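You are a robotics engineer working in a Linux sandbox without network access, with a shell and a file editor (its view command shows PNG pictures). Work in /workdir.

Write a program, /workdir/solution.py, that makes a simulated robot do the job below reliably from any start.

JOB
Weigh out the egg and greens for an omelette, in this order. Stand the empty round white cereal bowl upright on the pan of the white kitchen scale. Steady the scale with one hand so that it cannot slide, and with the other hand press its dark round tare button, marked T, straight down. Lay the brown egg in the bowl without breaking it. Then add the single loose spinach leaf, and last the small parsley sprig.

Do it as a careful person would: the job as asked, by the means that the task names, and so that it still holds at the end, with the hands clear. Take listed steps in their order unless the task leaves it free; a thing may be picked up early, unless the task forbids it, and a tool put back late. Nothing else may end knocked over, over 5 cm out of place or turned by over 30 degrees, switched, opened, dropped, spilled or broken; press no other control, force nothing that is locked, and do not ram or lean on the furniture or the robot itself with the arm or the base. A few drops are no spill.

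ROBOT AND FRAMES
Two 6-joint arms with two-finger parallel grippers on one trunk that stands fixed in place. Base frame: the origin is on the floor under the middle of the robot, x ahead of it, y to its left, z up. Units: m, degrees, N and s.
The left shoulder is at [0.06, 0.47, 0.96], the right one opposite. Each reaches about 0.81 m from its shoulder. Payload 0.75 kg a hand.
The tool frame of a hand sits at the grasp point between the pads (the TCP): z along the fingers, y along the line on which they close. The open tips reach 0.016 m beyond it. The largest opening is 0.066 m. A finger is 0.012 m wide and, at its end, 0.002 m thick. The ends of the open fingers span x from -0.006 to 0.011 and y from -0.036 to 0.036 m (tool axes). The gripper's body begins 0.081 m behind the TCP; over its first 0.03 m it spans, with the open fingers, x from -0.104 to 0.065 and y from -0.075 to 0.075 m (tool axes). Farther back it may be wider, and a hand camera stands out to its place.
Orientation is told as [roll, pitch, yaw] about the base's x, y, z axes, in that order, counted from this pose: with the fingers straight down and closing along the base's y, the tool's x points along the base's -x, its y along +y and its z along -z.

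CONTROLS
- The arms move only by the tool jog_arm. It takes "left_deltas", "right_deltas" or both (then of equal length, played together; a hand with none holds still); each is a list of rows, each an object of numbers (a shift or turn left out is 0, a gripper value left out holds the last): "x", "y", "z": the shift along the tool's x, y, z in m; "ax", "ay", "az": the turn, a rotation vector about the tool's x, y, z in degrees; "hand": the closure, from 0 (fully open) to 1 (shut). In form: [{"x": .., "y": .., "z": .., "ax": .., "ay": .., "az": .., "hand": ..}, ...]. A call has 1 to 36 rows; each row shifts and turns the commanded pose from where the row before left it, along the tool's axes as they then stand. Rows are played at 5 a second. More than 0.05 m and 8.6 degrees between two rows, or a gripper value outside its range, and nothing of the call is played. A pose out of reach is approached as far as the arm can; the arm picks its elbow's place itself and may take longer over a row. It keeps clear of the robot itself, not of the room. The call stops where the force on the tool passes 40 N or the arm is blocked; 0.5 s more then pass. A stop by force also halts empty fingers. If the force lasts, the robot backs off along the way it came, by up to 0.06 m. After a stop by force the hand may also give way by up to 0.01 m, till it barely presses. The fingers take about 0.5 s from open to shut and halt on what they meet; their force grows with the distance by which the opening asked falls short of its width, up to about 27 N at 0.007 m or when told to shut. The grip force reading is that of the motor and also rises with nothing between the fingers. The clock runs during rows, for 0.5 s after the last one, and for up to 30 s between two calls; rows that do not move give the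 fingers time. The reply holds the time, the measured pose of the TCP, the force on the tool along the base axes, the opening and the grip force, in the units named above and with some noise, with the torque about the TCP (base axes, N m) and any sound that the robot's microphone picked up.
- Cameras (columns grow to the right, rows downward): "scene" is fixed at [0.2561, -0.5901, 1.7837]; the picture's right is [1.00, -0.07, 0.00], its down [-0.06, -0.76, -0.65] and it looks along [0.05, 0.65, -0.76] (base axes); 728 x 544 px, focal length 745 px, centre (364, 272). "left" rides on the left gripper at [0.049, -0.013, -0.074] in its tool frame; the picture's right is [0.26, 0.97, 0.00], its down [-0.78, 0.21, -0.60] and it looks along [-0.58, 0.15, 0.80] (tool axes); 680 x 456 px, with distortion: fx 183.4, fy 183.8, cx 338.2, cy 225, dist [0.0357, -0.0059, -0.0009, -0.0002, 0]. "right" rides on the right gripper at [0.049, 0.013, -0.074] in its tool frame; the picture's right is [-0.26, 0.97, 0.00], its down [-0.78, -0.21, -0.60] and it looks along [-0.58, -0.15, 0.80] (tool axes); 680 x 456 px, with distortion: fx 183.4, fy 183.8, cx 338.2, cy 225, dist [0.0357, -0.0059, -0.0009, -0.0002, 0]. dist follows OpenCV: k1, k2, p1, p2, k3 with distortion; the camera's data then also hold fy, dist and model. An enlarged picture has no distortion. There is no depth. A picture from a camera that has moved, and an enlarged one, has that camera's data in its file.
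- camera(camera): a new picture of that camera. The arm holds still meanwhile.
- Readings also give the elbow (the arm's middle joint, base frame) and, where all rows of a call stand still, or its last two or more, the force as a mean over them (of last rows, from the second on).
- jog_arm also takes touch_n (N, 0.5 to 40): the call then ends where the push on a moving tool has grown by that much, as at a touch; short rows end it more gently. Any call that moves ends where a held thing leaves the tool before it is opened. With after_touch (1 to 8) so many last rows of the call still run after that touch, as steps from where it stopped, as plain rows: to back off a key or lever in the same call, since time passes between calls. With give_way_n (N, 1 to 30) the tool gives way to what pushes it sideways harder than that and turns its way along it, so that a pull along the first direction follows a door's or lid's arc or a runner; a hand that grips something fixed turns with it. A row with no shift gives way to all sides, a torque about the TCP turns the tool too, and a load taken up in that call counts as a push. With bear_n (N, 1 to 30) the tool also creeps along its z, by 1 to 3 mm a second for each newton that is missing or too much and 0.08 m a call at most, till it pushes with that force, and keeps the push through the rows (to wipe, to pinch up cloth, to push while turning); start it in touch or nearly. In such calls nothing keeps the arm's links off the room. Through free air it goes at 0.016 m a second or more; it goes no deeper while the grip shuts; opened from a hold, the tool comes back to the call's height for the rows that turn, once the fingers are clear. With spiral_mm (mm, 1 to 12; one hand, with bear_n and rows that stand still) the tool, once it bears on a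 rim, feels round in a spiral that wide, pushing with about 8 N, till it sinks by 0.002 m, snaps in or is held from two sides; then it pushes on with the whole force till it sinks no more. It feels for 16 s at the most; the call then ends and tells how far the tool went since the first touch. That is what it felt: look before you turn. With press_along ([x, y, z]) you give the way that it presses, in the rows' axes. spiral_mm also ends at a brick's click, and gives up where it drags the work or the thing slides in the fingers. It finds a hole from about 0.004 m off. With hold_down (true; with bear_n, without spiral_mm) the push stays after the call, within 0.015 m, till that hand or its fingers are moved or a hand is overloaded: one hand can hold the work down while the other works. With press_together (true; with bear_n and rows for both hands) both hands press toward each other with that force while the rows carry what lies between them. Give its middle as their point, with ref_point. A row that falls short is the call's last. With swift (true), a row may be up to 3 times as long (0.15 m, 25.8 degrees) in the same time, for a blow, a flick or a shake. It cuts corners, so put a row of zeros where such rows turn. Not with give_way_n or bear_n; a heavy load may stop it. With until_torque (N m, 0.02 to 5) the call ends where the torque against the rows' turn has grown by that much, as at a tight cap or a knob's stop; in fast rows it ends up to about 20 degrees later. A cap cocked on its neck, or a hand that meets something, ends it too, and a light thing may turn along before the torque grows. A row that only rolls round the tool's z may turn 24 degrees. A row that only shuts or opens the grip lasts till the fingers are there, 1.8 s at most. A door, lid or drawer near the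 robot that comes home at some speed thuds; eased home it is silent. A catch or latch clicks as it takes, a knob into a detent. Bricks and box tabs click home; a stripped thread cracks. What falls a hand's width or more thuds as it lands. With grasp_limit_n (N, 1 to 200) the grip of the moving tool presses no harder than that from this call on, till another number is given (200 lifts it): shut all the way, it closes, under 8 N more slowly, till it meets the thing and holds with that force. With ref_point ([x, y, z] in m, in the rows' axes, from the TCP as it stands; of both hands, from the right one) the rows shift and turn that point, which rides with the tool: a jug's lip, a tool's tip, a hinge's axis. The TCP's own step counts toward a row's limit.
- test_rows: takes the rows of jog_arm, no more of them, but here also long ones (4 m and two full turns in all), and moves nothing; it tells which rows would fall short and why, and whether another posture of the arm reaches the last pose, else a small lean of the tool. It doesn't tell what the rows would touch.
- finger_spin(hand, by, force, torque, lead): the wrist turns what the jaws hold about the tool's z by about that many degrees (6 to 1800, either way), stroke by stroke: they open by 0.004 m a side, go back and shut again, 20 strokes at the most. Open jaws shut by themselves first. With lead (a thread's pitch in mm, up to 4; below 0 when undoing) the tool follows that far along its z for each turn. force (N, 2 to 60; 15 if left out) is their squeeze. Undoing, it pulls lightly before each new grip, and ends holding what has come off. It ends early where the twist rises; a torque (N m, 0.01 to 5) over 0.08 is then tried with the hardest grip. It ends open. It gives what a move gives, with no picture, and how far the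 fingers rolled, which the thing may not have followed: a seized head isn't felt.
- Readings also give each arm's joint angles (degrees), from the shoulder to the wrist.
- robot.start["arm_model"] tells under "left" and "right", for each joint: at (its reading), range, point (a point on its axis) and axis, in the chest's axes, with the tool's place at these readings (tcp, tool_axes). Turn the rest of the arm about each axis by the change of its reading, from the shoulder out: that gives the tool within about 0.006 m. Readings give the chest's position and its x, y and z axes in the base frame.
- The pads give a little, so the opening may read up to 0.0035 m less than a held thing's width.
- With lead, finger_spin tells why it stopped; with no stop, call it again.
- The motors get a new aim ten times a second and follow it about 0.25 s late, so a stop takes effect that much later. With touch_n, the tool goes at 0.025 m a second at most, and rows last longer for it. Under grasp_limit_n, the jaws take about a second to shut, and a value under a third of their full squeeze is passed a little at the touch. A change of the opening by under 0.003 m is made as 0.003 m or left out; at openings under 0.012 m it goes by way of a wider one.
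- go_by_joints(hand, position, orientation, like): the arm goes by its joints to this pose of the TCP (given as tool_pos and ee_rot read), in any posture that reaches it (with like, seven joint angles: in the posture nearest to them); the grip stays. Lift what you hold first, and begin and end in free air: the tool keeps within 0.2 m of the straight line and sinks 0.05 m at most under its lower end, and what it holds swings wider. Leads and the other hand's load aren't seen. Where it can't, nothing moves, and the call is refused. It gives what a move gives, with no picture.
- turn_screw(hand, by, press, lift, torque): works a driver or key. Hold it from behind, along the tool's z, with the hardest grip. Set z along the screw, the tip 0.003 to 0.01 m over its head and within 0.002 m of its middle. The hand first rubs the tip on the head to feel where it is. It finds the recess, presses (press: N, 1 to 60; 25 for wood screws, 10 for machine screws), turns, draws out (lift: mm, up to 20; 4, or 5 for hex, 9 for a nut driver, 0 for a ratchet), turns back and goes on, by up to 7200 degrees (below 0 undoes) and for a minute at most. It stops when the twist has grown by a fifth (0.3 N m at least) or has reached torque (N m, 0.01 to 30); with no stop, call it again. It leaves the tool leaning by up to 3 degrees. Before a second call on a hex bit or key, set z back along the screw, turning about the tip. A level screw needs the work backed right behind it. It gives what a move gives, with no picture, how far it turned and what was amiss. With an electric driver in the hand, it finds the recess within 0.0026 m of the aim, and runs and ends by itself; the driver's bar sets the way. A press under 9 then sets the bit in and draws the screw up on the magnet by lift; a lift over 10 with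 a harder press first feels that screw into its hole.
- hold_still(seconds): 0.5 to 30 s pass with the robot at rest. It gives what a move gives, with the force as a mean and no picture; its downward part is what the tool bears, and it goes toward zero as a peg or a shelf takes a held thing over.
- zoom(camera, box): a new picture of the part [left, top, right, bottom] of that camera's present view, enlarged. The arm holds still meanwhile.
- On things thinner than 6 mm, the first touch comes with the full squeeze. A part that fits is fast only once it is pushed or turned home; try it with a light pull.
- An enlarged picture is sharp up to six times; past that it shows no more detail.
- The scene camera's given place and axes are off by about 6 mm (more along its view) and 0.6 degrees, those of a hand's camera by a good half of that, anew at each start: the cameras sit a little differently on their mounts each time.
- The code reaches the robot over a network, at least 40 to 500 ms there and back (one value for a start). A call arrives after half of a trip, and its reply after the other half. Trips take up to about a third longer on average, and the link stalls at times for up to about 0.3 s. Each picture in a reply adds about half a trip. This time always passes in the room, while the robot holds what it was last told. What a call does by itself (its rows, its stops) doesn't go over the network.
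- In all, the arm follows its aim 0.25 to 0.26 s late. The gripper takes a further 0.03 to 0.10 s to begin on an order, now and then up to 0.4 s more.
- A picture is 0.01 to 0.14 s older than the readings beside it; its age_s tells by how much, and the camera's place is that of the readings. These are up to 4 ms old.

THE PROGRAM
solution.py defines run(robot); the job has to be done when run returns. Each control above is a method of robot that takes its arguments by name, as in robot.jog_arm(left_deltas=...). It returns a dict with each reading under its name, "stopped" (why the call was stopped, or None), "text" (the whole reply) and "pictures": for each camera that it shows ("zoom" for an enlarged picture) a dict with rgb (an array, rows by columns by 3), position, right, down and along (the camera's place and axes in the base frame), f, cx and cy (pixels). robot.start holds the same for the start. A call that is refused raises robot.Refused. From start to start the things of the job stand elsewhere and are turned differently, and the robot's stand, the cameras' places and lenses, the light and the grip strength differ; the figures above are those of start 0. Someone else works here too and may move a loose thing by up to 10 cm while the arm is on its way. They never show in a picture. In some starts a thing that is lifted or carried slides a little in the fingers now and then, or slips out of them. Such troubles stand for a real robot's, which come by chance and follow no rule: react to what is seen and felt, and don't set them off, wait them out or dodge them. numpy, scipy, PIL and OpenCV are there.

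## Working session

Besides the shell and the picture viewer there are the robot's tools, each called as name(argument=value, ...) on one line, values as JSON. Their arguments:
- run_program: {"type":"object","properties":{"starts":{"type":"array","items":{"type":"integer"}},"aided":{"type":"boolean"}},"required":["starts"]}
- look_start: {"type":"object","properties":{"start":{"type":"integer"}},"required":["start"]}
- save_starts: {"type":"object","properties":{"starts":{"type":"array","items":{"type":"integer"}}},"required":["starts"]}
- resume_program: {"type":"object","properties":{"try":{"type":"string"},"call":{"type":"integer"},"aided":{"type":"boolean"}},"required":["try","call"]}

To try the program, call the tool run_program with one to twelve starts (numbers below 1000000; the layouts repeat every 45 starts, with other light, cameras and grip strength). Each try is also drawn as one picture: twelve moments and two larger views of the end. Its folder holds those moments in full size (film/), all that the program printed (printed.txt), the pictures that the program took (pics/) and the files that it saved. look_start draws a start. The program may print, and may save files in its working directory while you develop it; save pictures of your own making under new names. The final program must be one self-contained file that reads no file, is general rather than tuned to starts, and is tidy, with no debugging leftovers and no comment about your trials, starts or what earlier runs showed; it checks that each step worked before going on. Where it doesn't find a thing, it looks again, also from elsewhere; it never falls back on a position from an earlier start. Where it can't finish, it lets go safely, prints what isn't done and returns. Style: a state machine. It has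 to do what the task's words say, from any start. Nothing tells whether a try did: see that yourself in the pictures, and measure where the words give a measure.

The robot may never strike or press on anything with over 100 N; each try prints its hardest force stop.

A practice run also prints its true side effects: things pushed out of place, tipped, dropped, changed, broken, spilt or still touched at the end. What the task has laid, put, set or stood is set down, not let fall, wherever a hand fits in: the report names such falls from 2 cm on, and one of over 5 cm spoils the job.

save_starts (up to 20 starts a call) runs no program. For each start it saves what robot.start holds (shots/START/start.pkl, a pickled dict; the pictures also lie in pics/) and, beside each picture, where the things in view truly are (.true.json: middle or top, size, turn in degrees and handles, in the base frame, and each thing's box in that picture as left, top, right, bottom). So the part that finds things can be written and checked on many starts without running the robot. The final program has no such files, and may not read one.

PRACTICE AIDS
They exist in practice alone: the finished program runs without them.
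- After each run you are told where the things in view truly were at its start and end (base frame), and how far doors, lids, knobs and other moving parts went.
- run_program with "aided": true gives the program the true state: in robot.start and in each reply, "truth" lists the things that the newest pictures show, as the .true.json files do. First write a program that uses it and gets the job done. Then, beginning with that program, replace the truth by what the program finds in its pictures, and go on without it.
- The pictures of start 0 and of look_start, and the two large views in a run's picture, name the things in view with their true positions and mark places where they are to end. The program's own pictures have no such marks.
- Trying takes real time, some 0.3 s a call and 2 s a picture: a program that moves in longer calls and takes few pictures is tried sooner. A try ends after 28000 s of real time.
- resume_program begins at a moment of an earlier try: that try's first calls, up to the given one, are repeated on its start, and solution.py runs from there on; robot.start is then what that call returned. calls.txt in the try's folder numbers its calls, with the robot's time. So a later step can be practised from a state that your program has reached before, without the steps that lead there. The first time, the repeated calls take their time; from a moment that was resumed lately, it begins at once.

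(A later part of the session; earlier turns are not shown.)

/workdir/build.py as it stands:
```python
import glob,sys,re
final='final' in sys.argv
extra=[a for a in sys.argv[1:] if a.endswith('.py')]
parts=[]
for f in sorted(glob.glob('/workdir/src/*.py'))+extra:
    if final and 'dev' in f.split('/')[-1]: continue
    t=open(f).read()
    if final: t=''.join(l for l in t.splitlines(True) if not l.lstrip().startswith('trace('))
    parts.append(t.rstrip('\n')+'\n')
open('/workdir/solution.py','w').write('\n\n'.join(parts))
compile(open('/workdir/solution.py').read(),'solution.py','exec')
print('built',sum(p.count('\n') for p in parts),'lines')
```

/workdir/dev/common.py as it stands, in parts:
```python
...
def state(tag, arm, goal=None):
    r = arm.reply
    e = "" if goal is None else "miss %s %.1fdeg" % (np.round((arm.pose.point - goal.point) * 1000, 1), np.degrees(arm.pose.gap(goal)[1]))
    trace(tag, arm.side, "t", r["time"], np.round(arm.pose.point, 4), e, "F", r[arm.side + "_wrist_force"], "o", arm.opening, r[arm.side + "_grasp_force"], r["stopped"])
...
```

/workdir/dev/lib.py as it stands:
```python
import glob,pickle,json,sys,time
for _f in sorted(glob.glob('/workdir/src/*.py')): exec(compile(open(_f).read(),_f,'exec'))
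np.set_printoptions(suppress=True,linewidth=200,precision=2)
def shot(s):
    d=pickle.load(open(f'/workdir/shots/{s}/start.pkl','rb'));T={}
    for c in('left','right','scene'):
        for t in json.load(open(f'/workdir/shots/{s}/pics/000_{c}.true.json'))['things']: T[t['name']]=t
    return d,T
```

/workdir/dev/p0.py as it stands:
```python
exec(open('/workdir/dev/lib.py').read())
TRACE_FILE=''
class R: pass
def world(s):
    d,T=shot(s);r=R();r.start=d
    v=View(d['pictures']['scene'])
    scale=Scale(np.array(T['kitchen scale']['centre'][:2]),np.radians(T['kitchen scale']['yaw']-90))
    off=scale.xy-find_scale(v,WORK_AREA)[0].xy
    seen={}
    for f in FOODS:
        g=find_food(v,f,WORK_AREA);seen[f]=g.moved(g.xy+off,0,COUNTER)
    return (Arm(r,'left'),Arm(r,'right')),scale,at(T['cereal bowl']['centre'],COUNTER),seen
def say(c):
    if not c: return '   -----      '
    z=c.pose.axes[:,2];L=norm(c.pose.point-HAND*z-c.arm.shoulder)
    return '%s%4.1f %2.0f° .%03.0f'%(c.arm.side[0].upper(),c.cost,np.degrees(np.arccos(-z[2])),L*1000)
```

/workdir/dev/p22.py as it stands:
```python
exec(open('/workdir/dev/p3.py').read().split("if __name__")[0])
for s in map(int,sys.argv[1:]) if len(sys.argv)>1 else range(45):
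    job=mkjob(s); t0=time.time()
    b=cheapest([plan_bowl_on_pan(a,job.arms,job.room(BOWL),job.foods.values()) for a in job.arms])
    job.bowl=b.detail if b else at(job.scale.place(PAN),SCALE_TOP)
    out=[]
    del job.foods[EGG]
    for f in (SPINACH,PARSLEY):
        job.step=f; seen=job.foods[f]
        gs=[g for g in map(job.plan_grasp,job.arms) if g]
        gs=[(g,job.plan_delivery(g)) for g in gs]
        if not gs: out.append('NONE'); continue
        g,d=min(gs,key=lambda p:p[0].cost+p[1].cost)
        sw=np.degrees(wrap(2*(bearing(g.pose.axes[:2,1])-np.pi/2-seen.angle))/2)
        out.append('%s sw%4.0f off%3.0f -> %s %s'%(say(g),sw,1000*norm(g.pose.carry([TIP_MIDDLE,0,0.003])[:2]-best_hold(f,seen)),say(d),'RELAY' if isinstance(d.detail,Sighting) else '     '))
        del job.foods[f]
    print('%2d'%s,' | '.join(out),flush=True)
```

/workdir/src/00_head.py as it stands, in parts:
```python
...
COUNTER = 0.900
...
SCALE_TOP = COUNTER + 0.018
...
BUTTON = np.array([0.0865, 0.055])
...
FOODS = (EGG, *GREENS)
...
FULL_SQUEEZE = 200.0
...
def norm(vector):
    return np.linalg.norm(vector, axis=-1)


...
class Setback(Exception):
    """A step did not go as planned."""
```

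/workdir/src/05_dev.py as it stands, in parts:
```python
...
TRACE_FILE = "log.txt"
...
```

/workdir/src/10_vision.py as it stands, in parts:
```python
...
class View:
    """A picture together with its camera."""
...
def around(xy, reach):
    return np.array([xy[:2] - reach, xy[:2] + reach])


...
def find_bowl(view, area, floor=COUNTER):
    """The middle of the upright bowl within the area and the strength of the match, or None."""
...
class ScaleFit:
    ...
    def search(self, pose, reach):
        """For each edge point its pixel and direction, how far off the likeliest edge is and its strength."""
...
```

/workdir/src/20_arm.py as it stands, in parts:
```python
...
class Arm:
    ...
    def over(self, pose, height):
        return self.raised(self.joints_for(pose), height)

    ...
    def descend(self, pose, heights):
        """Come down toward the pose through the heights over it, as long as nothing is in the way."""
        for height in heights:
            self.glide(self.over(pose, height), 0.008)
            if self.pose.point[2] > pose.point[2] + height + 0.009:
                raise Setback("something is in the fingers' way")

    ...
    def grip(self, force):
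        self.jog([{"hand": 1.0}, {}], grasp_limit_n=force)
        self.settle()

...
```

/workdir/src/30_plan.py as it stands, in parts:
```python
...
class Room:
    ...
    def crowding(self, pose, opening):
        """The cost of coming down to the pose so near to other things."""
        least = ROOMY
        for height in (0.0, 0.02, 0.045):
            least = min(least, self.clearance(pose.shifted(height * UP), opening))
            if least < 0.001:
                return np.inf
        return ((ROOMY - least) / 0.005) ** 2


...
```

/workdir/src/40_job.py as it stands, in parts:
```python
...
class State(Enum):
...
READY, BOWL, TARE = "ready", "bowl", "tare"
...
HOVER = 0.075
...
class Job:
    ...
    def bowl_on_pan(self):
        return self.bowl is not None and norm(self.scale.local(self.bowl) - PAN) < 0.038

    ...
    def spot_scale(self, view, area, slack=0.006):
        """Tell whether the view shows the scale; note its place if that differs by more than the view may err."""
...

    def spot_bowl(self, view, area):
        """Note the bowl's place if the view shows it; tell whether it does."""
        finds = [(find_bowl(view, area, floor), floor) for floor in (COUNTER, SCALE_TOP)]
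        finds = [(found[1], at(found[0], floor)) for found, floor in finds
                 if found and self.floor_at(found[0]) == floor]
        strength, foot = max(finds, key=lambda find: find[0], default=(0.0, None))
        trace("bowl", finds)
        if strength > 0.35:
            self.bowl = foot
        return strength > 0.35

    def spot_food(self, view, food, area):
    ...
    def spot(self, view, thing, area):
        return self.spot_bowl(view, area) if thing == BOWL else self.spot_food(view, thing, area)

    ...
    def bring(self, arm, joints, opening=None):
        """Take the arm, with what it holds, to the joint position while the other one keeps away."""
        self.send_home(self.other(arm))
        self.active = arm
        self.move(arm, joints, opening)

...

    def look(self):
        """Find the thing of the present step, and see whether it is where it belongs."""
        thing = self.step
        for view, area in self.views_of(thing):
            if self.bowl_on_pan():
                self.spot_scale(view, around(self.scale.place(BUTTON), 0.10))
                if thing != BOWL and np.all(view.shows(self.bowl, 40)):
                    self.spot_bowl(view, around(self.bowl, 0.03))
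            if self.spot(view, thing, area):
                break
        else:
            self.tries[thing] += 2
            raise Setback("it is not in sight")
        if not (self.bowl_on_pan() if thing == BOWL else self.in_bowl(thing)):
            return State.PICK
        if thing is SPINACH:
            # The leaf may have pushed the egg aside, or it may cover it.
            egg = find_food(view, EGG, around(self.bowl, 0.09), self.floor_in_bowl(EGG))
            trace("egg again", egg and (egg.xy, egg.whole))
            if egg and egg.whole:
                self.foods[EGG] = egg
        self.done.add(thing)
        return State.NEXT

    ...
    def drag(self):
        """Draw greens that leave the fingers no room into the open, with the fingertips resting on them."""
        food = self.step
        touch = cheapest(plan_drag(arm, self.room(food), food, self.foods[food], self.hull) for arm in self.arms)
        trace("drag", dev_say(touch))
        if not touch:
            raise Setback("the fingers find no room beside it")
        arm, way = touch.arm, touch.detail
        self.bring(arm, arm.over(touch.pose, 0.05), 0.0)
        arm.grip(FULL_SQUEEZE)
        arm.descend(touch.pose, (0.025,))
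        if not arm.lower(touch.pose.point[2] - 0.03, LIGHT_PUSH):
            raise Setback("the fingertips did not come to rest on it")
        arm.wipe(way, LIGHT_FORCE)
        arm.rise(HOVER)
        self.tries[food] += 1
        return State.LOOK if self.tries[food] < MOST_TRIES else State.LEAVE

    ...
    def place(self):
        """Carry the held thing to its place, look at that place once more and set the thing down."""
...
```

```bash
cd /workdir && cat > dev/p24.py <<'E'
import sys,glob,re,pickle
exec(open('/workdir/src/00_head.py').read()); exec(open('/workdir/src/05_dev.py').read()); TRACE_FILE=""
exec(open('/workdir/src/10_vision.py').read())
from multiprocessing import Pool
def load(d,n):
    v=View.__new__(View); v.__dict__.update(pickle.load(open(f'{d}/{n}.pkl','rb'))); v.rgb=cv2.imread(f'{d}/{n}.jpg')[...,::-1].copy(); return v
def one(d):
    out=[];n=0;miss=0
    L=open(d+'/log.txt').read().splitlines(); bowl=None; state=''; true=None
    for i,l in enumerate(L):
        if l.startswith('====='): state=l
        m=re.findall(r'MOVED cereal bowl \[.*?\]->\[(.*?)\]',l)
        if m: true=np.array(m[-1].split(','),float)
        if state.endswith('cereal bowl') and '|' in l: true=np.array(re.search(r'\| \[(.*?)\]',l)[1].split(','),float)
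        if l.startswith('bowl [('):
            f=[(float(a),np.array(b.split(','),float)) for a,b in re.findall(r'float64\((.*?)\), array\(\[(.*?)\]\)',l)]
            if f and max(a for a,b in f)>.35: bowl=max(f,key=lambda x:x[0])[1]
        if l.startswith('  look') and state.startswith('===== LOOK') and not state.endswith('bowl') and bowl is not None:
            v=load(d,l.split()[-1]); n+=1
            shows=np.all(v.shows(bowl,40))
            a=find_bowl(v,around(bowl,0.03),bowl[2])
            if a and a[1]>.35: continue
            miss+=1
            w=[(find_bowl(v,around(bowl,0.15),fl),fl) for fl in (COUNTER,SCALE_TOP)]
            w=[(round(float(x[1]),2),round(1000*norm(x[0]-true[:2]))) for x,fl in w if x]
            if w and max(w)[0]>.25 or norm(bowl[:2]-true[:2])>.02: out.append('%s %d %s shows %s narrow %s wide %s off %.0f'%(d[-11:],i,l.split()[-2],shows,a and round(float(a[1]),2),w,1000*norm(bowl[:2]-true[:2])))
    return out+['%s looks %d narrow misses %d'%(d[-11:],n,miss)]
if __name__=='__main__':
    with Pool(4) as p:
        for o in p.imap(one,[d for r in sys.argv[1:] for d in sorted(glob.glob('/workdir/runs/%s*'%r))]): print('\n'.join(o),flush=True)
E
timeout 570 python3 dev/p24.py 058 054 2>&1 | tail -70
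```

```text
058_start17 603 scene shows True narrow 0.13 wide [(0.97, 5), (0.97, 26)] off 143
058_start17 609 left shows True narrow 0.06 wide [(0.84, 4), (0.41, 12)] off 143
058_start17 615 left shows True narrow 0.22 wide [(0.56, 1), (0.21, 183)] off 143
058_start17 623 right shows True narrow 0.13 wide [(0.75, 3), (0.48, 12)] off 143
058_start17 629 right shows True narrow 0.11 wide [(0.83, 6), (0.7, 17)] off 143
058_start17 641 left shows True narrow 0.16 wide [(0.21, 190), (0.21, 191)] off 143
058_start17 647 left shows True narrow 0.13 wide [(0.12, 194), (0.21, 166)] off 143
058_start17 653 scene shows True narrow 0.12 wide [(0.97, 5), (0.97, 26)] off 143
058_start17 659 left shows True narrow 0.09 wide [(0.87, 4), (0.39, 16)] off 143
058_start17 665 left shows True narrow 0.24 wide [(0.55, 2), (0.21, 183)] off 143
058_start17 673 right shows True narrow 0.13 wide [(0.73, 3), (0.58, 11)] off 143
058_start17 679 right shows True narrow 0.11 wide [(0.83, 6), (0.71, 17)] off 143
058_start17 looks 35 narrow misses 34
058_start26 206 right shows True narrow 0.23 wide [(0.31, 41), (0.23, 45)] off 5
058_start26 230 right shows False narrow 0.3 wide [(0.32, 7), (0.3, 5)] off 5
058_start26 282 right shows False narrow 0.28 wide [(0.32, 7), (0.28, 5)] off 5
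058_start26 311 right shows False narrow 0.3 wide [(0.33, 10), (0.3, 3)] off 5
058_start26 520 right shows False narrow 0.22 wide [(0.33, 41), (0.28, 54)] off 5
058_start26 631 right shows False narrow 0.34 wide [(0.29, 8), (0.34, 7)] off 5
058_start26 704 right shows False narrow 0.3 wide [(0.35, 41), (0.27, 52)] off 5
058_start26 763 right shows False narrow 0.33 wide [(0.37, 42), (0.29, 53)] off 5
058_start26 847 right shows True narrow 0.25 wide [(0.29, 18), (0.11, 69)] off 5
058_start26 886 right shows True narrow 0.24 wide [(0.27, 16), (0.14, 59)] off 5
058_start26 931 right shows True narrow 0.25 wide [(0.28, 13), (0.26, 56)] off 5
058_start26 1058 right shows True narrow 0.34 wide [(0.14, 7), (0.34, 4)] off 5
058_start26 looks 25 narrow misses 15
058_start43 314 right shows False narrow 0.24 wide [(0.35, 61), (0.23, 62)] off 12
058_start43 365 right shows False narrow 0.17 wide [(0.32, 61), (0.27, 62)] off 12
058_start43 394 right shows False narrow 0.18 wide [(0.34, 60), (0.3, 60)] off 12
058_start43 446 right shows False narrow 0.31 wide [(0.35, 3), (0.31, 12)] off 12
058_start43 476 right shows False narrow 0.22 wide [(0.26, 1), (0.22, 13)] off 12
058_start43 525 right shows False narrow 0.26 wide [(0.29, 2), (0.26, 13)] off 12
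058_start43 809 right shows True narrow 0.12 wide [(0.46, 2), (0.77, 8)] off 97
058_start43 858 left shows False narrow 0.05 wide [(0.61, 12), (0.63, 10)] off 98
058_start43 884 left shows False narrow 0.0 wide [(0.68, 11), (0.44, 16)] off 132
058_start43 907 left shows False narrow 0.0 wide [(0.28, 139), (0.25, 133)] off 243
058_start43 912 left shows True narrow 0.07 wide [(0.12, 170), (0.19, 171)] off 243
058_start43 959 left shows False narrow None wide [(0.07, 84), (0.07, 86)] off 230
058_start43 999 left shows True narrow 0.09 wide [(0.2, 144), (0.22, 137)] off 217
058_start43 1044 right shows True narrow 0.11 wide [(0.15, 178), (0.16, 166)] off 217
058_start43 1102 right shows True narrow 0.16 wide [(0.13, 169), (0.18, 167)] off 217
058_start43 looks 23 narrow misses 18
/058_start7 163 right shows False narrow 0.29 wide [(0.28, 9), (0.22, 43)] off 7
/058_start7 456 right shows False narrow 0.26 wide [(0.31, 8), (0.26, 44)] off 8
/058_start7 508 right shows False narrow 0.34 wide [(0.35, 7), (0.34, 9)] off 8
/058_start7 533 right shows False narrow 0.18 wide [(0.38, 11), (0.21, 51)] off 8
/058_start7 642 left shows True narrow 0.33 wide [(0.31, 7), (0.33, 10)] off 8
/058_start7 801 left shows True narrow 0.32 wide [(0.36, 5), (0.32, 10)] off 8
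/058_start7 883 left shows False narrow 0.3 wide [(0.32, 2), (0.3, 11)] off 12
/058_start7 looks 21 narrow misses 11
054_start10 225 right shows False narrow 0.1 wide [(0.29, 91), (0.17, 54)] off 5
054_start10 looks 6 narrow misses 3
054_start13 211 right shows False narrow 0.17 wide [(0.28, 52), (0.26, 61)] off 12
054_start13 329 left shows False narrow 0.05 wide [(0.28, 70), (0.2, 98)] off 11
054_start13 looks 7 narrow misses 4
54_start130 looks 6 narrow misses 2
054_start15 looks 6 narrow misses 3
54_start193 215 right shows False narrow 0.16 wide [(0.24, 30), (0.28, 47)] off 12
54_start193 382 left shows False narrow 0.07 wide [(0.26, 49), (0.26, 61)] off 11
54_start193 looks 8 narrow misses 4
054_start23 looks 6 narrow misses 3
54_start238 345 left shows False narrow 0.05 wide [(0.18, 107), (0.29, 66)] off 13
54_start238 looks 7 narrow misses 3
054_start37 looks 6 narrow misses 3
054_start38 looks 6 narrow misses 3
054_start39 217 right shows False narrow 0.27 wide [(0.37, 53), (0.31, 52)] off 2
054_start39 looks 6 narrow misses 3
054_start43 looks 7 narrow misses 4
/054_start6 284 right shows False narrow 0.05 wide [(0.24, 55), (0.26, 78)] off 12
/054_start6 looks 7 narrow misses 3
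```

```bash
cd /workdir && python3 dev/p22.py > /tmp/p22_before.txt 2>&1 & 
cd /workdir && cat dev/p3.py | head -60
```

```text
exec(open('/workdir/dev/p0.py').read())
def mkjob(s):
    arms,scale,bowl,seen=world(s)
    job=Job(arms[0].robot); job.scale,job.bowl,job.foods=scale,bowl,seen
    job.hull=ConvexHull(np.vstack([scale.corners()[:,:2],bowl[:2]+rings(FOOT_RADIUS)]+[f.outline for f in seen.values()]))
    return job
if __name__=='__main__':
  for s in map(int,sys.argv[1:]) if len(sys.argv)>1 else range(45):
    job=mkjob(s); t0=time.time()
    room=job.room(BOWL)
    b=cheapest([plan_bowl_on_pan(a,job.arms,room,job.foods.values()) for a in job.arms])
    if not b: print(s,'no bowl'); continue
    job.bowl=b.detail
    p=plan_tare(job.arms,job.room(),STEADY_COSTS)
    print(s,'off',((job.scale.local(b.detail)-PAN)*1000).round(),'|',say(p)+' | '+say(p.detail)+' p%d'%p.detail.detail if p else 'NONE', '%.0fs'%(time.time()-t0))
```

```bash
cd /workdir && cat dev/p0.py | head -12; (python3 dev/p3.py > /tmp/p3_before.txt 2>&1); sleep 20; wc -l /tmp/p22_before.txt /tmp/p3_before.txt; nproc
```

```text
exec(open('/workdir/dev/lib.py').read())
TRACE_FILE=''
class R: pass
def world(s):
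    d,T=shot(s);r=R();r.start=d
    v=View(d['pictures']['scene'])
    scale=Scale(np.array(T['kitchen scale']['centre'][:2]),np.radians(T['kitchen scale']['yaw']-90))
    off=scale.xy-find_scale(v,WORK_AREA)[0].xy
    seen={}
    for f in FOODS:
        g=find_food(v,f,WORK_AREA);seen[f]=g.moved(g.xy+off,0,COUNTER)
    return (Arm(r,'left'),Arm(r,'right')),scale,at(T['cereal bowl']['centre'],COUNTER),seen
  32 /tmp/p22_before.txt
  45 /tmp/p3_before.txt
  77 total
2
```

```bash
cd /workdir && while pgrep -f dev/p22.py >/dev/null; do sleep 3; done; python3 - <<'E'
p='src/30_plan.py'; t=open(p).read()
t=t.replace("for height in (0.0, 0.02, 0.045):","for height in (0.0, 0.02, 0.045, 0.07):")
open(p,'w').write(t)
p='src/40_job.py'; t=open(p).read()
t=t.replace('''        self.bring(arm, arm.over(touch.pose, 0.05), 0.0)
        arm.grip(FULL_SQUEEZE)
        arm.descend(touch.pose, (0.025,))
''','''        arm.grip(FULL_SQUEEZE)
        self.bring(arm, arm.over(touch.pose, HOVER))
        arm.descend(touch.pose, (0.045, 0.025))
''')
t=t.replace('''    def spot_bowl(self, view, area):
''','''    def spot_bowl(self, view, area, least=0.35):
''')
t=t.replace('''        if strength > 0.35:
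            self.bowl = foot
        return strength > 0.35
''','''        if strength > least:
            self.bowl = foot
        return strength > least
''')
t=t.replace('''                self.spot_scale(view, around(self.scale.place(BUTTON), 0.10))
                if thing != BOWL and np.all(view.shows(self.bowl, 40)):
                    self.spot_bowl(view, around(self.bowl, 0.03))
''','''                self.spot_scale(view, around(self.scale.place(BUTTON), 0.10))
            if thing in FOODS:
                if not (np.all(view.shows(self.bowl, 40)) and self.spot_bowl(view, around(self.bowl, 0.03))):
                    # Only a clear match is believed far from where the bowl stood.
                    self.spot_bowl(view, around(self.bowl, 0.16), 0.52)
                if not self.bowl_on_pan():
                    return State.NEXT
''')
open(p,'w').write(t)
E
cat dev/lib.py | head; (python3 dev/p3.py > /tmp/p3_after.txt 2>&1 &) ; python3 dev/p22.py > /tmp/p22_after.txt 2>&1; sleep 5; diff <(sed 's/ [0-9]*s$//' /tmp/p3_before.txt) <(sed 's/ [0-9]*s$//' /tmp/p3_after.txt); diff /tmp/p22_before.txt /tmp/p22_after.txt
```

```text
import glob,pickle,json,sys,time
for _f in sorted(glob.glob('/workdir/src/*.py')): exec(compile(open(_f).read(),_f,'exec'))
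np.set_printoptions(suppress=True,linewidth=200,precision=2)
def shot(s):
    d=pickle.load(open(f'/workdir/shots/{s}/start.pkl','rb'));T={}
    for c in('left','right','scene'):
        for t in json.load(open(f'/workdir/shots/{s}/pics/000_{c}.true.json'))['things']: T[t['name']]=t
    return d,T
6c6
< 5 off [0. 0.] | R 2.8  4° .481 | L 2.6 40° .523 p1
---
> 5 off [0. 0.] | R 2.9  4° .481 | L 2.7 48° .522 p1
9,11c9,11
< 8 off [-0.  0.] | R 2.9  4° .490 | L 2.7 48° .511 p1
< 9 off [ 6. 10.] | R 2.8 12° .492 | L 2.1 40° .549 p1
< 10 off [-0.  0.] | R 2.9  4° .490 | L 2.7 48° .511 p1
---
> 8 off [-0.  0.] | R 2.9  4° .490 | L 2.7 48° .523 p1
> 9 off [ 6. 10.] | R 2.9 12° .492 | L 2.2 40° .549 p1
> 10 off [-0.  0.] | R 2.9  4° .490 | L 2.7 48° .523 p1
21,22c21,22
< 20 off [-20. -10.] | R15.0 28° .590 | L 5.0 40° .555 p2
< 21 off [11. -0.] | R 2.9 12° .497 | L 2.2 48° .396 p0
---
> 20 off [-20. -10.] | R15.1 28° .590 | L 5.0 40° .555 p2
> 21 off [11. -0.] | R 3.0 12° .497 | L 2.3 48° .412 p1
25c25
< 24 off [  5. -10.] | R 2.6  4° .565 | L 2.4 48° .370 p1
---
> 24 off [  5. -10.] | R 2.7  4° .565 | L 2.4 48° .370 p1
29c29
< 28 off [-0.  0.] | R 2.9  4° .490 | L 2.7 48° .511 p1
---
> 28 off [-0.  0.] | R 2.9  4° .490 | L 2.7 48° .523 p1
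36c36
< 35 off [0. 0.] | L 2.7 12° .571 | R 1.9 40° .445 p1
---
> 35 off [0. 0.] | L 2.8 12° .571 | R 2.0 40° .445 p1
38c38
< 37 off [-0.  0.] | R 2.9  4° .506 | L 2.7 48° .503 p1
---
> 37 off [-0.  0.] | R 2.9  4° .506 | L 2.7 48° .515 p1
44c44
< 43 off [ 6. 10.] | R 2.8 12° .492 | L 2.1 40° .549 p1
---
> 43 off [ 6. 10.] | R 2.9 12° .492 | L 2.2 40° .549 p1
```

```bash
cd /workdir && python3 - <<'E'
p='src/40_job.py'; t=open(p).read()
old=t[t.index("            if thing in FOODS:\n                if not (np.all"):t.index("            if self.spot(view, thing, area):\n                break\n        else:\n            self.tries[thing] += 2")]
t=t.replace(old,"            if thing in FOODS:\n                self.check_bowl(view)\n")
t=t.replace('''    def look(self):
''','''    def check_bowl(self, view):
        """Note where the view shows the bowl; only a clear match is believed far from where it stood."""
        bowl = self.bowl
        if not (np.all(view.shows(bowl, 40)) and self.spot_bowl(view, around(bowl, 0.03))):
            self.spot_bowl(view, around(bowl, 0.16), 0.52)
        if norm(self.bowl - bowl) > 0.03:
            raise Setback("the bowl has been moved")

    def look(self):
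''')
open(p,'w').write(t)
E
sed -n '/def check_bowl/,/def plan_grasp/p' src/40_job.py; python3 build.py dev/e18.py
```

```text
    def check_bowl(self, view):
        """Note where the view shows the bowl; only a clear match is believed far from where it stood."""
        bowl = self.bowl
        if not (np.all(view.shows(bowl, 40)) and self.spot_bowl(view, around(bowl, 0.03))):
            self.spot_bowl(view, around(bowl, 0.16), 0.52)
        if norm(self.bowl - bowl) > 0.03:
            raise Setback("the bowl has been moved")

    def look(self):
        """Find the thing of the present step, and see whether it is where it belongs."""
        thing = self.step
        for view, area in self.views_of(thing):
            if self.bowl_on_pan():
                self.spot_scale(view, around(self.scale.place(BUTTON), 0.10))
            if thing in FOODS:
                self.check_bowl(view)
            if self.spot(view, thing, area):
                break
        else:
            self.tries[thing] += 2
            raise Setback("it is not in sight")
        if not (self.bowl_on_pan() if thing == BOWL else self.in_bowl(thing)):
            return State.PICK
        if thing is SPINACH:
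            # The leaf may have pushed the egg aside, or it may cover it.
            egg = find_food(view, EGG, around(self.bowl, 0.09), self.floor_in_bowl(EGG))
            trace("egg again", egg and (egg.xy, egg.whole))
            if egg and egg.whole:
                self.foods[EGG] = egg
        self.done.add(thing)
        return State.NEXT

    def plan_grasp(self, arm):
built 2171 lines
```

run_program(starts=[17,43,26,5,21,12], aided=true)

```text
start 17: the program ran to its end; ended at 770 s after 431 calls; force stops 0; side effects: parsley sprig on the floor; parsley sprig was dropped, not set down; picture: runs/059_start17/film.png
truly, at the start (base frame, m): cereal bowl middle [0.48, 0.25, 0.934], turned -90.0 degrees; kitchen scale pan top [0.406, 0.059, 0.918], turned -82.0 degrees; kitchen scale middle [0.388, 0.057, 0.909], turned -82.0 degrees; kitchen scale tare button middle [0.31, -0.009, 0.919], slid to -0.0 (shut 0.0, open 0.002); egg middle [0.524, -0.13, 0.919], turned 79.0 degrees; spinach leaf middle [0.419, -0.101, 0.904], turned -65.0 degrees; parsley sprig middle [0.313, 0.259, 0.921], turned 63.0 degrees
truly, at the end (base frame, m): cereal bowl middle [0.405, 0.049, 0.952], turned -114.0 degrees; kitchen scale pan top [0.406, 0.059, 0.918], turned -82.0 degrees; kitchen scale middle [0.388, 0.057, 0.909], turned -82.0 degrees; kitchen scale tare button middle [0.31, -0.009, 0.919], slid to -0.0 (shut 0.0, open 0.002); egg middle [0.524, -0.13, 0.919], turned 79.0 degrees; spinach leaf middle [0.411, 0.059, 0.93], turned 46.0 degrees; parsley sprig middle [0.114, 0.144, 0.047], turned -23.0 degrees
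truly, parts that move: kitchen scale tare button slides from 0 (shut) to 2 (open) mm: -0 at the start, -0 to -0 on the way, -0 at the end; top right island drawer slides from 0 (shut) to 475 (open) mm: 0 at the start, 0 to 0 on the way, 0 at the end; second right island drawer slides from 0 (shut) to 475 (open) mm: 0 at the start, 0 to 0 on the way, 0 at the end; dial turns from 0 (shut) to 355 (open) degrees: 0 at the start, 0 to 0 on the way, 0 at the end; third right island drawer slides from 0 (shut) to 475 (open) mm: 0 at the start, 0 to 0 on the way, 0 at the end

start 43: the program ran to its end; ended at 963 s after 562 calls; force stops 0; side effects: none; picture: runs/059_start43/film.png
truly, at the start (base frame, m): cereal bowl middle [0.456, 0.245, 0.934], turned 178.0 degrees; kitchen scale pan top [0.518, -0.06, 0.918], turned -90.0 degrees; kitchen scale middle [0.5, -0.06, 0.909], turned -90.0 degrees; kitchen scale tare button middle [0.414, -0.115, 0.919], slid to -0.0 (shut 0.0, open 0.002); egg middle [0.56, -0.31, 0.919], turned 73.0 degrees; spinach leaf middle [0.323, -0.266, 0.904], turned -25.0 degrees; parsley sprig middle [0.396, 0.084, 0.921], turned 90.0 degrees
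truly, at the end (base frame, m): cereal bowl middle [0.518, -0.066, 0.952], turned 158.0 degrees; kitchen scale pan top [0.519, -0.06, 0.918], turned -90.0 degrees; kitchen scale middle [0.501, -0.06, 0.909], turned -90.0 degrees; kitchen scale tare button middle [0.415, -0.114, 0.919], slid to -0.0 (shut 0.0, open 0.002); egg middle [0.56, -0.31, 0.919], turned 73.0 degrees; spinach leaf middle [0.515, -0.064, 0.93], turned -171.0 degrees; parsley sprig middle [0.52, -0.068, 0.957], turned -163.0 degrees; china garlic spoon middle [0.635, 0.595, 0.916], turned -59.0 degrees
truly, parts that move: kitchen scale tare button slides from 0 (shut) to 2 (open) mm: -0 at the start, -0 to -0 on the way, -0 at the end; top right island drawer slides from 0 (shut) to 475 (open) mm: 0 at the start, 0 to 0 on the way, 0 at the end; second right island drawer slides from 0 (shut) to 475 (open) mm: 0 at the start, 0 to 0 on the way, 0 at the end; dial turns from 0 (shut) to 355 (open) degrees: 0 at the start, 0 to 0 on the way, 0 at the end

start 26: the program ran to its end; ended at 696 s after 444 calls; force stops 0; side effects: parsley sprig on the floor; picture: runs/059_start26/film.png
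truly, at the start (base frame, m): cereal bowl middle [0.404, 0.268, 0.934], turned -68.0 degrees; kitchen scale pan top [0.542, -0.05, 0.918], turned 4.0 degrees; kitchen scale middle [0.543, -0.068, 0.909], turned 4.0 degrees; kitchen scale tare button middle [0.604, -0.15, 0.919], slid to -0.0 (shut 0.0, open 0.002); egg middle [0.501, -0.327, 0.919], turned 54.0 degrees; spinach leaf middle [0.316, -0.216, 0.904], turned 76.0 degrees; parsley sprig middle [0.336, 0.059, 0.921], turned 124.0 degrees
truly, at the end (base frame, m): cereal bowl middle [0.516, -0.061, 0.952], turned -106.0 degrees; kitchen scale pan top [0.542, -0.05, 0.918], turned 4.0 degrees; kitchen scale middle [0.543, -0.068, 0.909], turned 4.0 degrees; kitchen scale tare button middle [0.604, -0.15, 0.919], slid to -0.0 (shut 0.0, open 0.002); egg middle [0.501, -0.327, 0.919], turned 54.0 degrees; spinach leaf middle [0.531, -0.062, 0.93], turned 80.0 degrees; parsley sprig middle [0.116, -0.245, 0.006], turned 152.0 degrees; china garlic spoon middle [0.635, 0.595, 0.916], turned -59.0 degrees
truly, parts that move: kitchen scale tare button slides from 0 (shut) to 2 (open) mm: -0 at the start, -0 to -0 on the way, -0 at the end; top right island drawer slides from 0 (shut) to 475 (open) mm: 0 at the start, 0 to 0 on the way, 0 at the end; dial turns from 0 (shut) to 355 (open) degrees: 0 at the start, 0 to 0 on the way, 0 at the end; second right island drawer slides from 0 (shut) to 475 (open) mm: 0 at the start, 0 to 0 on the way, 0 at the end; third right island drawer slides from 0 (shut) to 475 (open) mm: 0 at the start, 0 to 0 on the way, 0 at the end

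start 5: the program ran to its end; ended at 974 s after 568 calls; force stops 0; side effects: parsley sprig is still touched; picture: runs/059_start5/film.png
truly, at the start (base frame, m): cereal bowl middle [0.433, 0.142, 0.934], turned -8.0 degrees; kitchen scale pan top [0.459, -0.065, 0.918], turned -91.0 degrees; kitchen scale middle [0.441, -0.065, 0.909], turned -91.0 degrees; kitchen scale tare button middle [0.354, -0.119, 0.919], slid to -0.0 (shut 0.0, open 0.002); egg middle [0.425, -0.261, 0.919], turned -101.0 degrees; spinach leaf middle [0.327, -0.252, 0.904], turned 106.0 degrees; parsley sprig middle [0.286, 0.12, 0.921], turned -67.0 degrees; top right island drawer middle [0.477, -0.03, 0.779], slid to 0.0 (shut 0.0, open 0.475)
truly, at the end (base frame, m): cereal bowl middle [0.463, -0.071, 0.952], turned -23.0 degrees; kitchen scale pan top [0.459, -0.065, 0.918], turned -91.0 degrees; kitchen scale middle [0.441, -0.065, 0.909], turned -91.0 degrees; kitchen scale tare button middle [0.354, -0.119, 0.919], slid to -0.0 (shut 0.0, open 0.002); egg middle [0.425, -0.261, 0.919], turned -101.0 degrees; spinach leaf middle [0.462, -0.075, 0.93], turned 43.0 degrees; parsley sprig middle [0.154, -0.186, 0.856], turned 135.0 degrees; china garlic spoon middle [0.585, 0.595, 0.916], turned -59.0 degrees; square dinner plate middle [0.659, 0.402, 0.914], turned -83.0 degrees; china salt spoon middle [0.636, 0.619, 0.916], turned -57.0 degrees; mushroom slice middle [0.659, 0.686, 0.955], turned -180.0 degrees
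truly, parts that move: kitchen scale tare button slides from 0 (shut) to 2 (open) mm: -0 at the start, -0 to -0 on the way, -0 at the end; top right island drawer slides from 0 (shut) to 475 (open) mm: 0 at the start, 0 to 0 on the way, 0 at the end; second right island drawer slides from 0 (shut) to 475 (open) mm: 0 at the start, 0 to 0 on the way, 0 at the end; dial turns from 0 (shut) to 355 (open) degrees: 0 at the start, 0 to 0 on the way, 0 at the end; third right island drawer slides from 0 (shut) to 475 (open) mm: 0 at the start, 0 to 0 on the way, 0 at the end

start 21: the program ran to its end; ended at 901 s after 558 calls; force stops 0; side effects: none; picture: runs/059_start21/film.png
truly, at the start (base frame, m): cereal bowl middle [0.417, 0.177, 0.934], turned -91.0 degrees; kitchen scale pan top [0.468, -0.01, 0.918], turned -90.0 degrees; kitchen scale middle [0.45, -0.01, 0.909], turned -90.0 degrees; kitchen scale tare button middle [0.364, -0.065, 0.919], slid to -0.0 (shut 0.0, open 0.002); egg middle [0.464, -0.194, 0.919], turned 75.0 degrees; spinach leaf middle [0.373, -0.231, 0.904], turned -57.0 degrees; parsley sprig middle [0.277, 0.156, 0.921], turned 84.0 degrees; top right island drawer middle [0.477, 0.02, 0.779], slid to 0.0 (shut 0.0, open 0.475)
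truly, at the end (base frame, m): cereal bowl middle [0.47, -0.021, 0.952], turned -105.0 degrees; kitchen scale pan top [0.468, -0.01, 0.918], turned -90.0 degrees; kitchen scale middle [0.45, -0.01, 0.909], turned -90.0 degrees; kitchen scale tare button middle [0.364, -0.065, 0.919], slid to -0.0 (shut 0.0, open 0.002); egg middle [0.465, -0.194, 0.919], turned 75.0 degrees; spinach leaf middle [0.469, -0.01, 0.93], turned 20.0 degrees; parsley sprig middle [0.473, -0.016, 0.959], turned 72.0 degrees; square dinner plate middle [0.659, 0.453, 0.914], turned -83.0 degrees; china salt spoon middle [0.635, 0.669, 0.916], turned -57.0 degrees
truly, parts that move: kitchen scale tare button slides from 0 (shut) to 2 (open) mm: -0 at the start, -0 to -0 on the way, -0 at the end; top right island drawer slides from 0 (shut) to 475 (open) mm: 0 at the start, 0 to 0 on the way, 0 at the end; second right island drawer slides from 0 (shut) to 475 (open) mm: 0 at the start, 0 to 0 on the way, 0 at the end; dial turns from 0 (shut) to 355 (open) degrees: 0 at the start, 0 to 0 on the way, 0 at the end; third right island drawer slides from 0 (shut) to 475 (open) mm: 0 at the start, 0 to 0 on the way, 0 at the end

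start 12: the program ran to its end; ended at 1254 s after 747 calls; force stops 0; side effects: none; picture: runs/059_start12/film.png
truly, at the start (base frame, m): cereal bowl middle [0.426, 0.329, 0.934], turned 23.0 degrees; kitchen scale pan top [0.564, 0.067, 0.918], turned -91.0 degrees; kitchen scale middle [0.546, 0.067, 0.909], turned -91.0 degrees; kitchen scale tare button middle [0.459, 0.013, 0.919], slid to -0.0 (shut 0.0, open 0.002); egg middle [0.504, -0.144, 0.919], turned -146.0 degrees; spinach leaf middle [0.361, -0.159, 0.904], turned 55.0 degrees; parsley sprig middle [0.37, 0.102, 0.921], turned -112.0 degrees
truly, at the end (base frame, m): cereal bowl middle [0.541, 0.086, 0.952], turned -11.0 degrees; kitchen scale pan top [0.564, 0.067, 0.918], turned -91.0 degrees; kitchen scale middle [0.546, 0.067, 0.909], turned -91.0 degrees; kitchen scale tare button middle [0.459, 0.013, 0.919], slid to -0.0 (shut 0.0, open 0.002); egg middle [0.504, -0.144, 0.919], turned -146.0 degrees; spinach leaf middle [0.537, 0.095, 0.93], turned 127.0 degrees; parsley sprig middle [0.533, 0.087, 0.959], turned 100.0 degrees
truly, parts that move: kitchen scale tare button slides from 0 (shut) to 2 (open) mm: -0 at the start, -0 to -0 on the way, -0 at the end; top right island drawer slides from 0 (shut) to 475 (open) mm: 0 at the start, 0 to 0 on the way, 0 at the end; dial turns from 0 (shut) to 355 (open) degrees: 0 at the start, 0 to 0 on the way, 0 at the end; second right island drawer slides from 0 (shut) to 475 (open) mm: 0 at the start, 0 to 0 on the way, 0 at the end; third right island drawer slides from 0 (shut) to 475 (open) mm: 0 at the start, 0 to 0 on the way, 0 at the end
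```

```bash
cd /workdir && grep RESULT runs/059*/log.txt | sed 's/runs.059_start//; s/.log.txt:RESULT//' | grep -E "DR|FAIL|!" | cut -c1-200; grep -c "MOVED cereal" runs/059*/log.txt; for s in 17 26 5; do echo "== $s"; n=$(grep -nE "\| \[[-0-9., ]*, (0\.[0-8][0-9]*)\] tilt" runs/059_start$s/log.txt | head -1 | cut -d: -f1); [ -z "$n" ] && n=$(grep -n "not in sight" runs/059_start$s/log.txt | head -1 | cut -d: -f1); echo n=$n; sed -n "$((n-22)),$((n+1))p" runs/059_start$s/log.txt | grep -v "  miss" | cut -c1-190; done
```

```text
12 spin bowl 138 scale 21 z 4 tilt 10 OK NE LO PI DR LO PI
12 spin bowl 154 scale 20 z 4 tilt 10 OK NE LO PI !ld thing left the tool RE NE LO PI !ld thing left the tool RE NE LO PI
12 spin bowl 166 scale 20 z 4 tilt 10 OK NE LO PI !did not get hold of it RE NE LO PI !ld thing left the tool RE NE LO PI DR LO PI
12 spin bowl 163 scale 21 z 4 tilt 10 OK NE LO PI DR LO PI
12 spin bowl 157 scale 28 z 4 tilt 10 OK NE LO PI DR LO PI !did not get hold of it RE NE LO PI !did not get hold of it RE NE LO PI !did not get hold of it RE NE LO PI DR LO PI
17 spin bowl 113 scale 33 z 4 tilt 173 OK NE LO PI DR LO PI
17 spin bowl 122 scale 50 z 4 tilt 10 OK NE LO PI !did not get hold of it RE NE LO PI
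17 spin bowl 107 scale 27 z 4 tilt 10 OK NE LO PI DR LO PI
17 pars bowl 303 scale 148 z -852 tilt 84 FAIL NE LO !it is not in sight RE NE LO !it is not in sight RE NE LO !it is not in sight
21 spin bowl 127 scale 34 z 4 tilt 10 OK NE LO PI DR LO PI
21 spin bowl 107 scale 35 z 4 tilt 10 OK NE LO PI DR LO PI !ld thing left the tool RE NE LO PI
21 spin bowl 140 scale 37 z 4 tilt 10 OK NE LO PI DR LO PI
21 pars bowl 96 scale -14 z 18 tilt 137 OK NE LO PI !ld thing left the tool RE NE LO PI
26 spin bowl 131 scale 35 z 4 tilt 10 OK NE LO PI DR LO PI
26 spin bowl 140 scale 38 z 4 tilt 10 OK NE LO PI DR LO PI
26 spin bowl 131 scale 21 z 4 tilt 173 OK NE LO PI DR LO PI
26 pars bowl 441 scale 353 z -894 tilt 115 FAIL NE LO !it is not in sight RE NE LO !it is not in sight RE NE LO !it is not in sight
43 spin bowl 99 scale -8 z 22 tilt 10 OK NE LO PI !did not get hold of it RE NE LO PI
43 spin bowl 123 scale 22 z 4 tilt 9 OK NE LO PI DR LO PI
43 spin bowl 124 scale 19 z 4 tilt 10 OK NE LO PI DR LO PI
43 spin bowl 80 scale -19 z 22 tilt 10 OK NE LO PI DR !find no room beside it RE NE LO PI !ld thing left the tool RE !ld thing left the tool RE NE LO PI
43 pars bowl 150 scale 46 z 21 tilt 21 OK NE LO PI !is in the fingers' way RE NE LO PI
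5 spin bowl 138 scale 16 z 4 tilt 10 OK NE LO PI DR LO PI
5 spin bowl 106 scale 15 z 4 tilt 10 OK NE LO PI DR LO PI
5 spin bowl 137 scale 34 z 4 tilt 173 OK NE LO PI DR LO PI
5 pars bowl 322 scale 171 z -44 tilt 162 FAIL NE LO PI !did not get hold of it RE NE LO PI !did not get hold of it RE NE LO PI !did not get hold of it RE NE LO PI !did not get hold of it RE NE LO PI !
runs/059_start12/log.txt:3
runs/059_start17/log.txt:0
runs/059_start21/log.txt:2
runs/059_start26/log.txt:1
runs/059_start43/log.txt:3
runs/059_start5/log.txt:0
== 17
n=725
grasp left cost 2.2 lean 8 L 0.408 roll 41 at [0.2953 0.1544 0.922 ] open 0.061 0.038956515017824586
  jog left 649.8000 5 [0.2961 0.1519 0.9695] L 0.417 F 6 5.5000 o 0.0618   | [0.3, 0.185, 0.906] tilt 115
  look left v050
food parsley sprig (array([0.3011, 0.1652]), 59, np.float64(0.068), np.float64(0.037), True, 0.9)
still there [ 0.5234 -0.6297  0.    ]
  jog left 651.5000 3 [0.2956 0.1549 0.9542] L 0.416 F 4 3.8000 o 0.0618   | [0.3, 0.185, 0.906] tilt 115
  jog left 652.9000 3 [0.296  0.1529 0.9432] L 0.416 F 12 -1.0000 o 0.0618   | [0.3, 0.185, 0.906] tilt 115
  jog left 654.3000 3 [0.2955 0.1533 0.9318] L 0.418 F 16 -3.9000 o 0.0618   | [0.3, 0.185, 0.906] tilt 115
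  jog left 655.6000 3 [0.2948 0.1539 0.9221] L 0.417 F 7 6.2000 o 0.0618   | [0.3, 0.185, 0.906] tilt 115
at grasp [-0.4638 -0.4575  0.0874]
  jog left 659.1000 2 [0.2949 0.1547 0.9206] L 0.417 F 5 4.7000 o 0.0362   | [0.301, 0.185, 0.906] tilt 116
  jog left 660.0000 1 [0.2949 0.1547 0.9204] L 0.417 F 6 5.4000 o 0.0361   | [0.301, 0.185, 0.906] tilt 116
  jog left 662.0000 6 [0.2956 0.1534 0.9541] L 0.416 F 9 -5.1000 o 0.0361   | [0.302, 0.183, 0.938] tilt 113
RESULT pars bowl 165 scale 56 z 6 tilt 115 OK NE LO PI
  jog left 664.8000 10 [0.3104 0.1239 1.0207] L 0.454 F 10 -9.6000 o 0.0361   | [0.3, 0.144, 0.999] tilt 120
  jog left 666.1000 2 [0.3101 0.1237 1.0225] L 0.454 F 8 -3.7000 o 0.0660 thud, thud  | [0.112, 0.144, 0.051] tilt 85 MOVED parsley sprig [0.3, 0.144, 0.999]->[0.112, 0.144, 0.051]
  jog left 667.3000 2 [0.3104 0.1238 1.023 ] L 0.454 F 7 -7.4000 o 0.0660   | [0.112, 0.144, 0.049] tilt 85
== 26
n=747
  look right v051
food parsley sprig (array([ 0.3738, -0.0749]), 118, np.float64(0.074), np.float64(0.034), True, 0.9)
still there [-0.4461 -0.4323  0.    ]
  jog right 588.1000 3 [ 0.3696 -0.0608  0.9545] L 0.554 F 25 -5.5000 o 0.0615   | [0.402, -0.075, 0.916] tilt 174
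  jog right 589.5000 3 [ 0.3688 -0.0614  0.9458] L 0.551 F 7 6.3000 o 0.0615   | [0.402, -0.075, 0.916] tilt 174
  jog right 590.7000 3 [ 0.3679 -0.0635  0.9293] L 0.552 F 23 -3.9000 o 0.0615   | [0.402, -0.075, 0.916] tilt 174
  jog right 591.8000 2 [ 0.3684 -0.0616  0.9221] L 0.553 F 21 -3.5000 o 0.0615   | [0.402, -0.075, 0.916] tilt 174
at grasp [0.6348 0.9838 0.4898]
  jog right 594.8000 2 [ 0.3685 -0.0616  0.9209] L 0.553 F 14 0.7000 o 0.0328   | [0.407, -0.075, 0.915] tilt 173
  jog right 595.5000 1 [ 0.3685 -0.0615  0.9209] L 0.553 F 13 0.1000 o 0.0328   | [0.407, -0.075, 0.915] tilt 173
  jog right 597.3000 6 [ 0.3692 -0.0601  0.9483] L 0.553 F 10 -5.1000 o 0.0328   | [0.407, -0.073, 0.943] tilt 174
  jog right 598.3000 2 [ 0.3692 -0.0601  0.954 ] L 0.553 F 9 -8.5000 o 0.0328   | [0.408, -0.073, 0.948] tilt 174
RESULT pars bowl 123 scale 56 z 16 tilt 174 OK NE LO PI
  jog right 601.5000 10 [ 0.3821 -0.0138  1.0225] L 0.573 F 12 -3.1000 o 0.0296   | [0.415, -0.046, 1.009] tilt 128 MOVED cereal bowl [0.527, -0.058, 0.952]->[0.516, -0.061, 0.952] MOVED spi
  jog right 603.0000 2 [ 0.3825 -0.0141  1.0226] L 0.573 F 9 -3.5000 o 0.0657 thud, thud, thud  | [0.166, -0.039, 0.117] tilt 79 MOVED parsley sprig [0.415, -0.046, 1.009]->[0.166, -0.039, 0
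  jog right 604.0000 2 [ 0.3824 -0.0141  1.0227] L 0.573 F 8 -3.1000 o 0.0657   | [0.116, -0.245, 0.006] tilt 115 MOVED parsley sprig [0.166, -0.039, 0.117]->[0.116, -0.245, 0.006]
== 5
n=739
  look right v054
food parsley sprig (array([0.411 , 0.0852]), -142, np.float64(0.069), np.float64(0.042), True, 0.9)
still there [2.2302 1.2695 0.    ]
  jog right 681.3000 3 [0.4035 0.0781 0.9548] L 0.566 F 13 -0.2000 o 0.0659   | [0.405, 0.111, 0.907] tilt 153
  jog right 682.8000 3 [0.4045 0.0756 0.9405] L 0.566 F 8 2.8000 o 0.0659   | [0.405, 0.111, 0.907] tilt 153
  jog right 684.0000 2 [0.4037 0.0768 0.9331] L 0.566 F 19 0.6000 o 0.0659   | [0.405, 0.111, 0.907] tilt 153
  jog right 685.5000 3 [0.4033 0.0772 0.9274] L 0.566 F 6 5.7000 o 0.0659   | [0.405, 0.111, 0.907] tilt 153
at grasp [0.0704 0.8685 4.5468]
  jog right 688.9000 2 [0.4029 0.0773 0.9243] L 0.565 F 9 5.4000 o 0.0331   | [0.406, 0.11, 0.908] tilt 156
  jog right 689.9000 1 [0.4029 0.0772 0.9241] L 0.565 F 7 5.7000 o 0.0328   | [0.406, 0.11, 0.908] tilt 156
  jog right 692.0000 6 [0.4028 0.0774 0.9456] L 0.565 F 25 -1.2000 o 0.0324   | [0.405, 0.111, 0.931] tilt 157
  jog right 693.4000 3 [0.4029 0.078  0.9607] L 0.566 F 19 -2.5000 o 0.0324   | [0.405, 0.112, 0.947] tilt 157
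RESULT pars bowl 197 scale 98 z 7 tilt 153 OK NE LO PI
  jog right 696.0000 9 [ 0.3443 -0.0157  1.0233] L 0.553 F 26 2.9000 o 0.0324   | [0.344, 0.021, 1.014] tilt 156
  jog right 697.4000 2 [ 0.3434 -0.0169  1.0228] L 0.552 F 24 2.9000 o 0.0659   | [0.153, -0.19, 0.861] tilt 159 MOVED parsley sprig [0.344, 0.021, 1.014]->[0.153, -0.19, 0.861]
  jog right 698.7000 2 [ 0.3435 -0.0171  1.0229] L 0.552 F 23 2.9000 o 0.0659   | [0.154, -0.186, 0.856] tilt 162 MOVED parsley sprig [0.153, -0.19, 0.861]->[0.154, -0.186, 0.856]
```

```bash
cd /workdir && rm -rf keep/src_backup_j && cp -r src keep/src_backup_j && python3 build.py final && python3 dev/lint.py; md5sum solution.py; cp solution.py keep/final_b.py; cat dev/last.py dev/fin.py | head -60
```

```text
built 2052 lines
a52ae2c67c0d262152324a25eabc70a8  solution.py
import sys,glob,subprocess
fs=[]
for d in sorted(glob.glob('/workdir/runs/%s_*'%sys.argv[1])):
    fs.append(sorted(glob.glob(d+'/pics/*.png')+glob.glob(d+'/pics/*.jpg'))[-1])
import cv2,numpy as np
T=[];w,h=480,330
for f in fs:
    im=cv2.imread(f);k=min(w/im.shape[1],h/im.shape[0]);im=cv2.resize(im,None,fx=k,fy=k,interpolation=cv2.INTER_AREA)
    t=np.zeros((h,w,3),'u1');t[:im.shape[0],:im.shape[1]]=im[:h,:w];cv2.putText(t,f.split('/')[-3],(3,15),0,0.55,(0,0,255),2);T.append(t)
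T+=[T[0]*0]*(-len(T)%3)
cv2.imwrite('/tmp/m.png',np.vstack([np.hstack(T[i:i+3]) for i in range(0,len(T),3)]))
import sys,glob,re,numpy as np
rows=[]
for pat in sys.argv[1:]:
  for d in sorted(glob.glob('/workdir/runs/%s*'%pat)):
    try: L=open(d+'/log.txt').read().splitlines()
    except: continue
    st='';last={};goal={};grasp={};bowl=None
    for l in L:
        if l.startswith('====='): st=l.split(None,2)[2]
        m=re.search(r'\| \[(\S+), (\S+), (\S+)\] tilt (\d+)',l)
        if m and l.startswith('  jog'): last[st]=np.array([float(m[i]) for i in (1,2,3,4)])
        if l.startswith('goal') and 'RELAY' not in l: goal[st]=l
        if l.startswith('grasp'): grasp[st]=l
    if 'parsley sprig' not in goal or 'parsley sprig' not in last: continue
    def g(l):
        m=re.search(r'(\w+) cost (\S+) lean (\d+) L (\S+) roll (\S+) at \[\s*(\S+)\s+(\S+)\s+(\S+?)\s*\]',l); return m
    b=last['cereal bowl'];e=last['egg'];s=last['spinach leaf'];p=last['parsley sprig']
    gp,gs,gg=g(goal['parsley sprig']),g(goal['spinach leaf']),g(grasp['parsley sprig'])
    r=lambda v:1000*np.hypot(*(v[:2]-b[:2]))
    print('%s egg r%2.0f | leaf c%4s z%.0f r%2.0f t%3.0f | pars grasp %2s goal %s c%4s lean %2s L%s z%.0f -> z%.0f r%2.0f t%3.0f'%(d[-11:],r(e),gs[2],1000*s[2]-900,r(s),s[3],gg[3],gp[1][0],gp[2],gp[3],gp[4],1000*float(gp[8])-900,1000*p[2]-900,r(p),p[3]))
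    rows.append(p[2])
print(np.percentile(rows,[0,25,50,75,90,100]))
```

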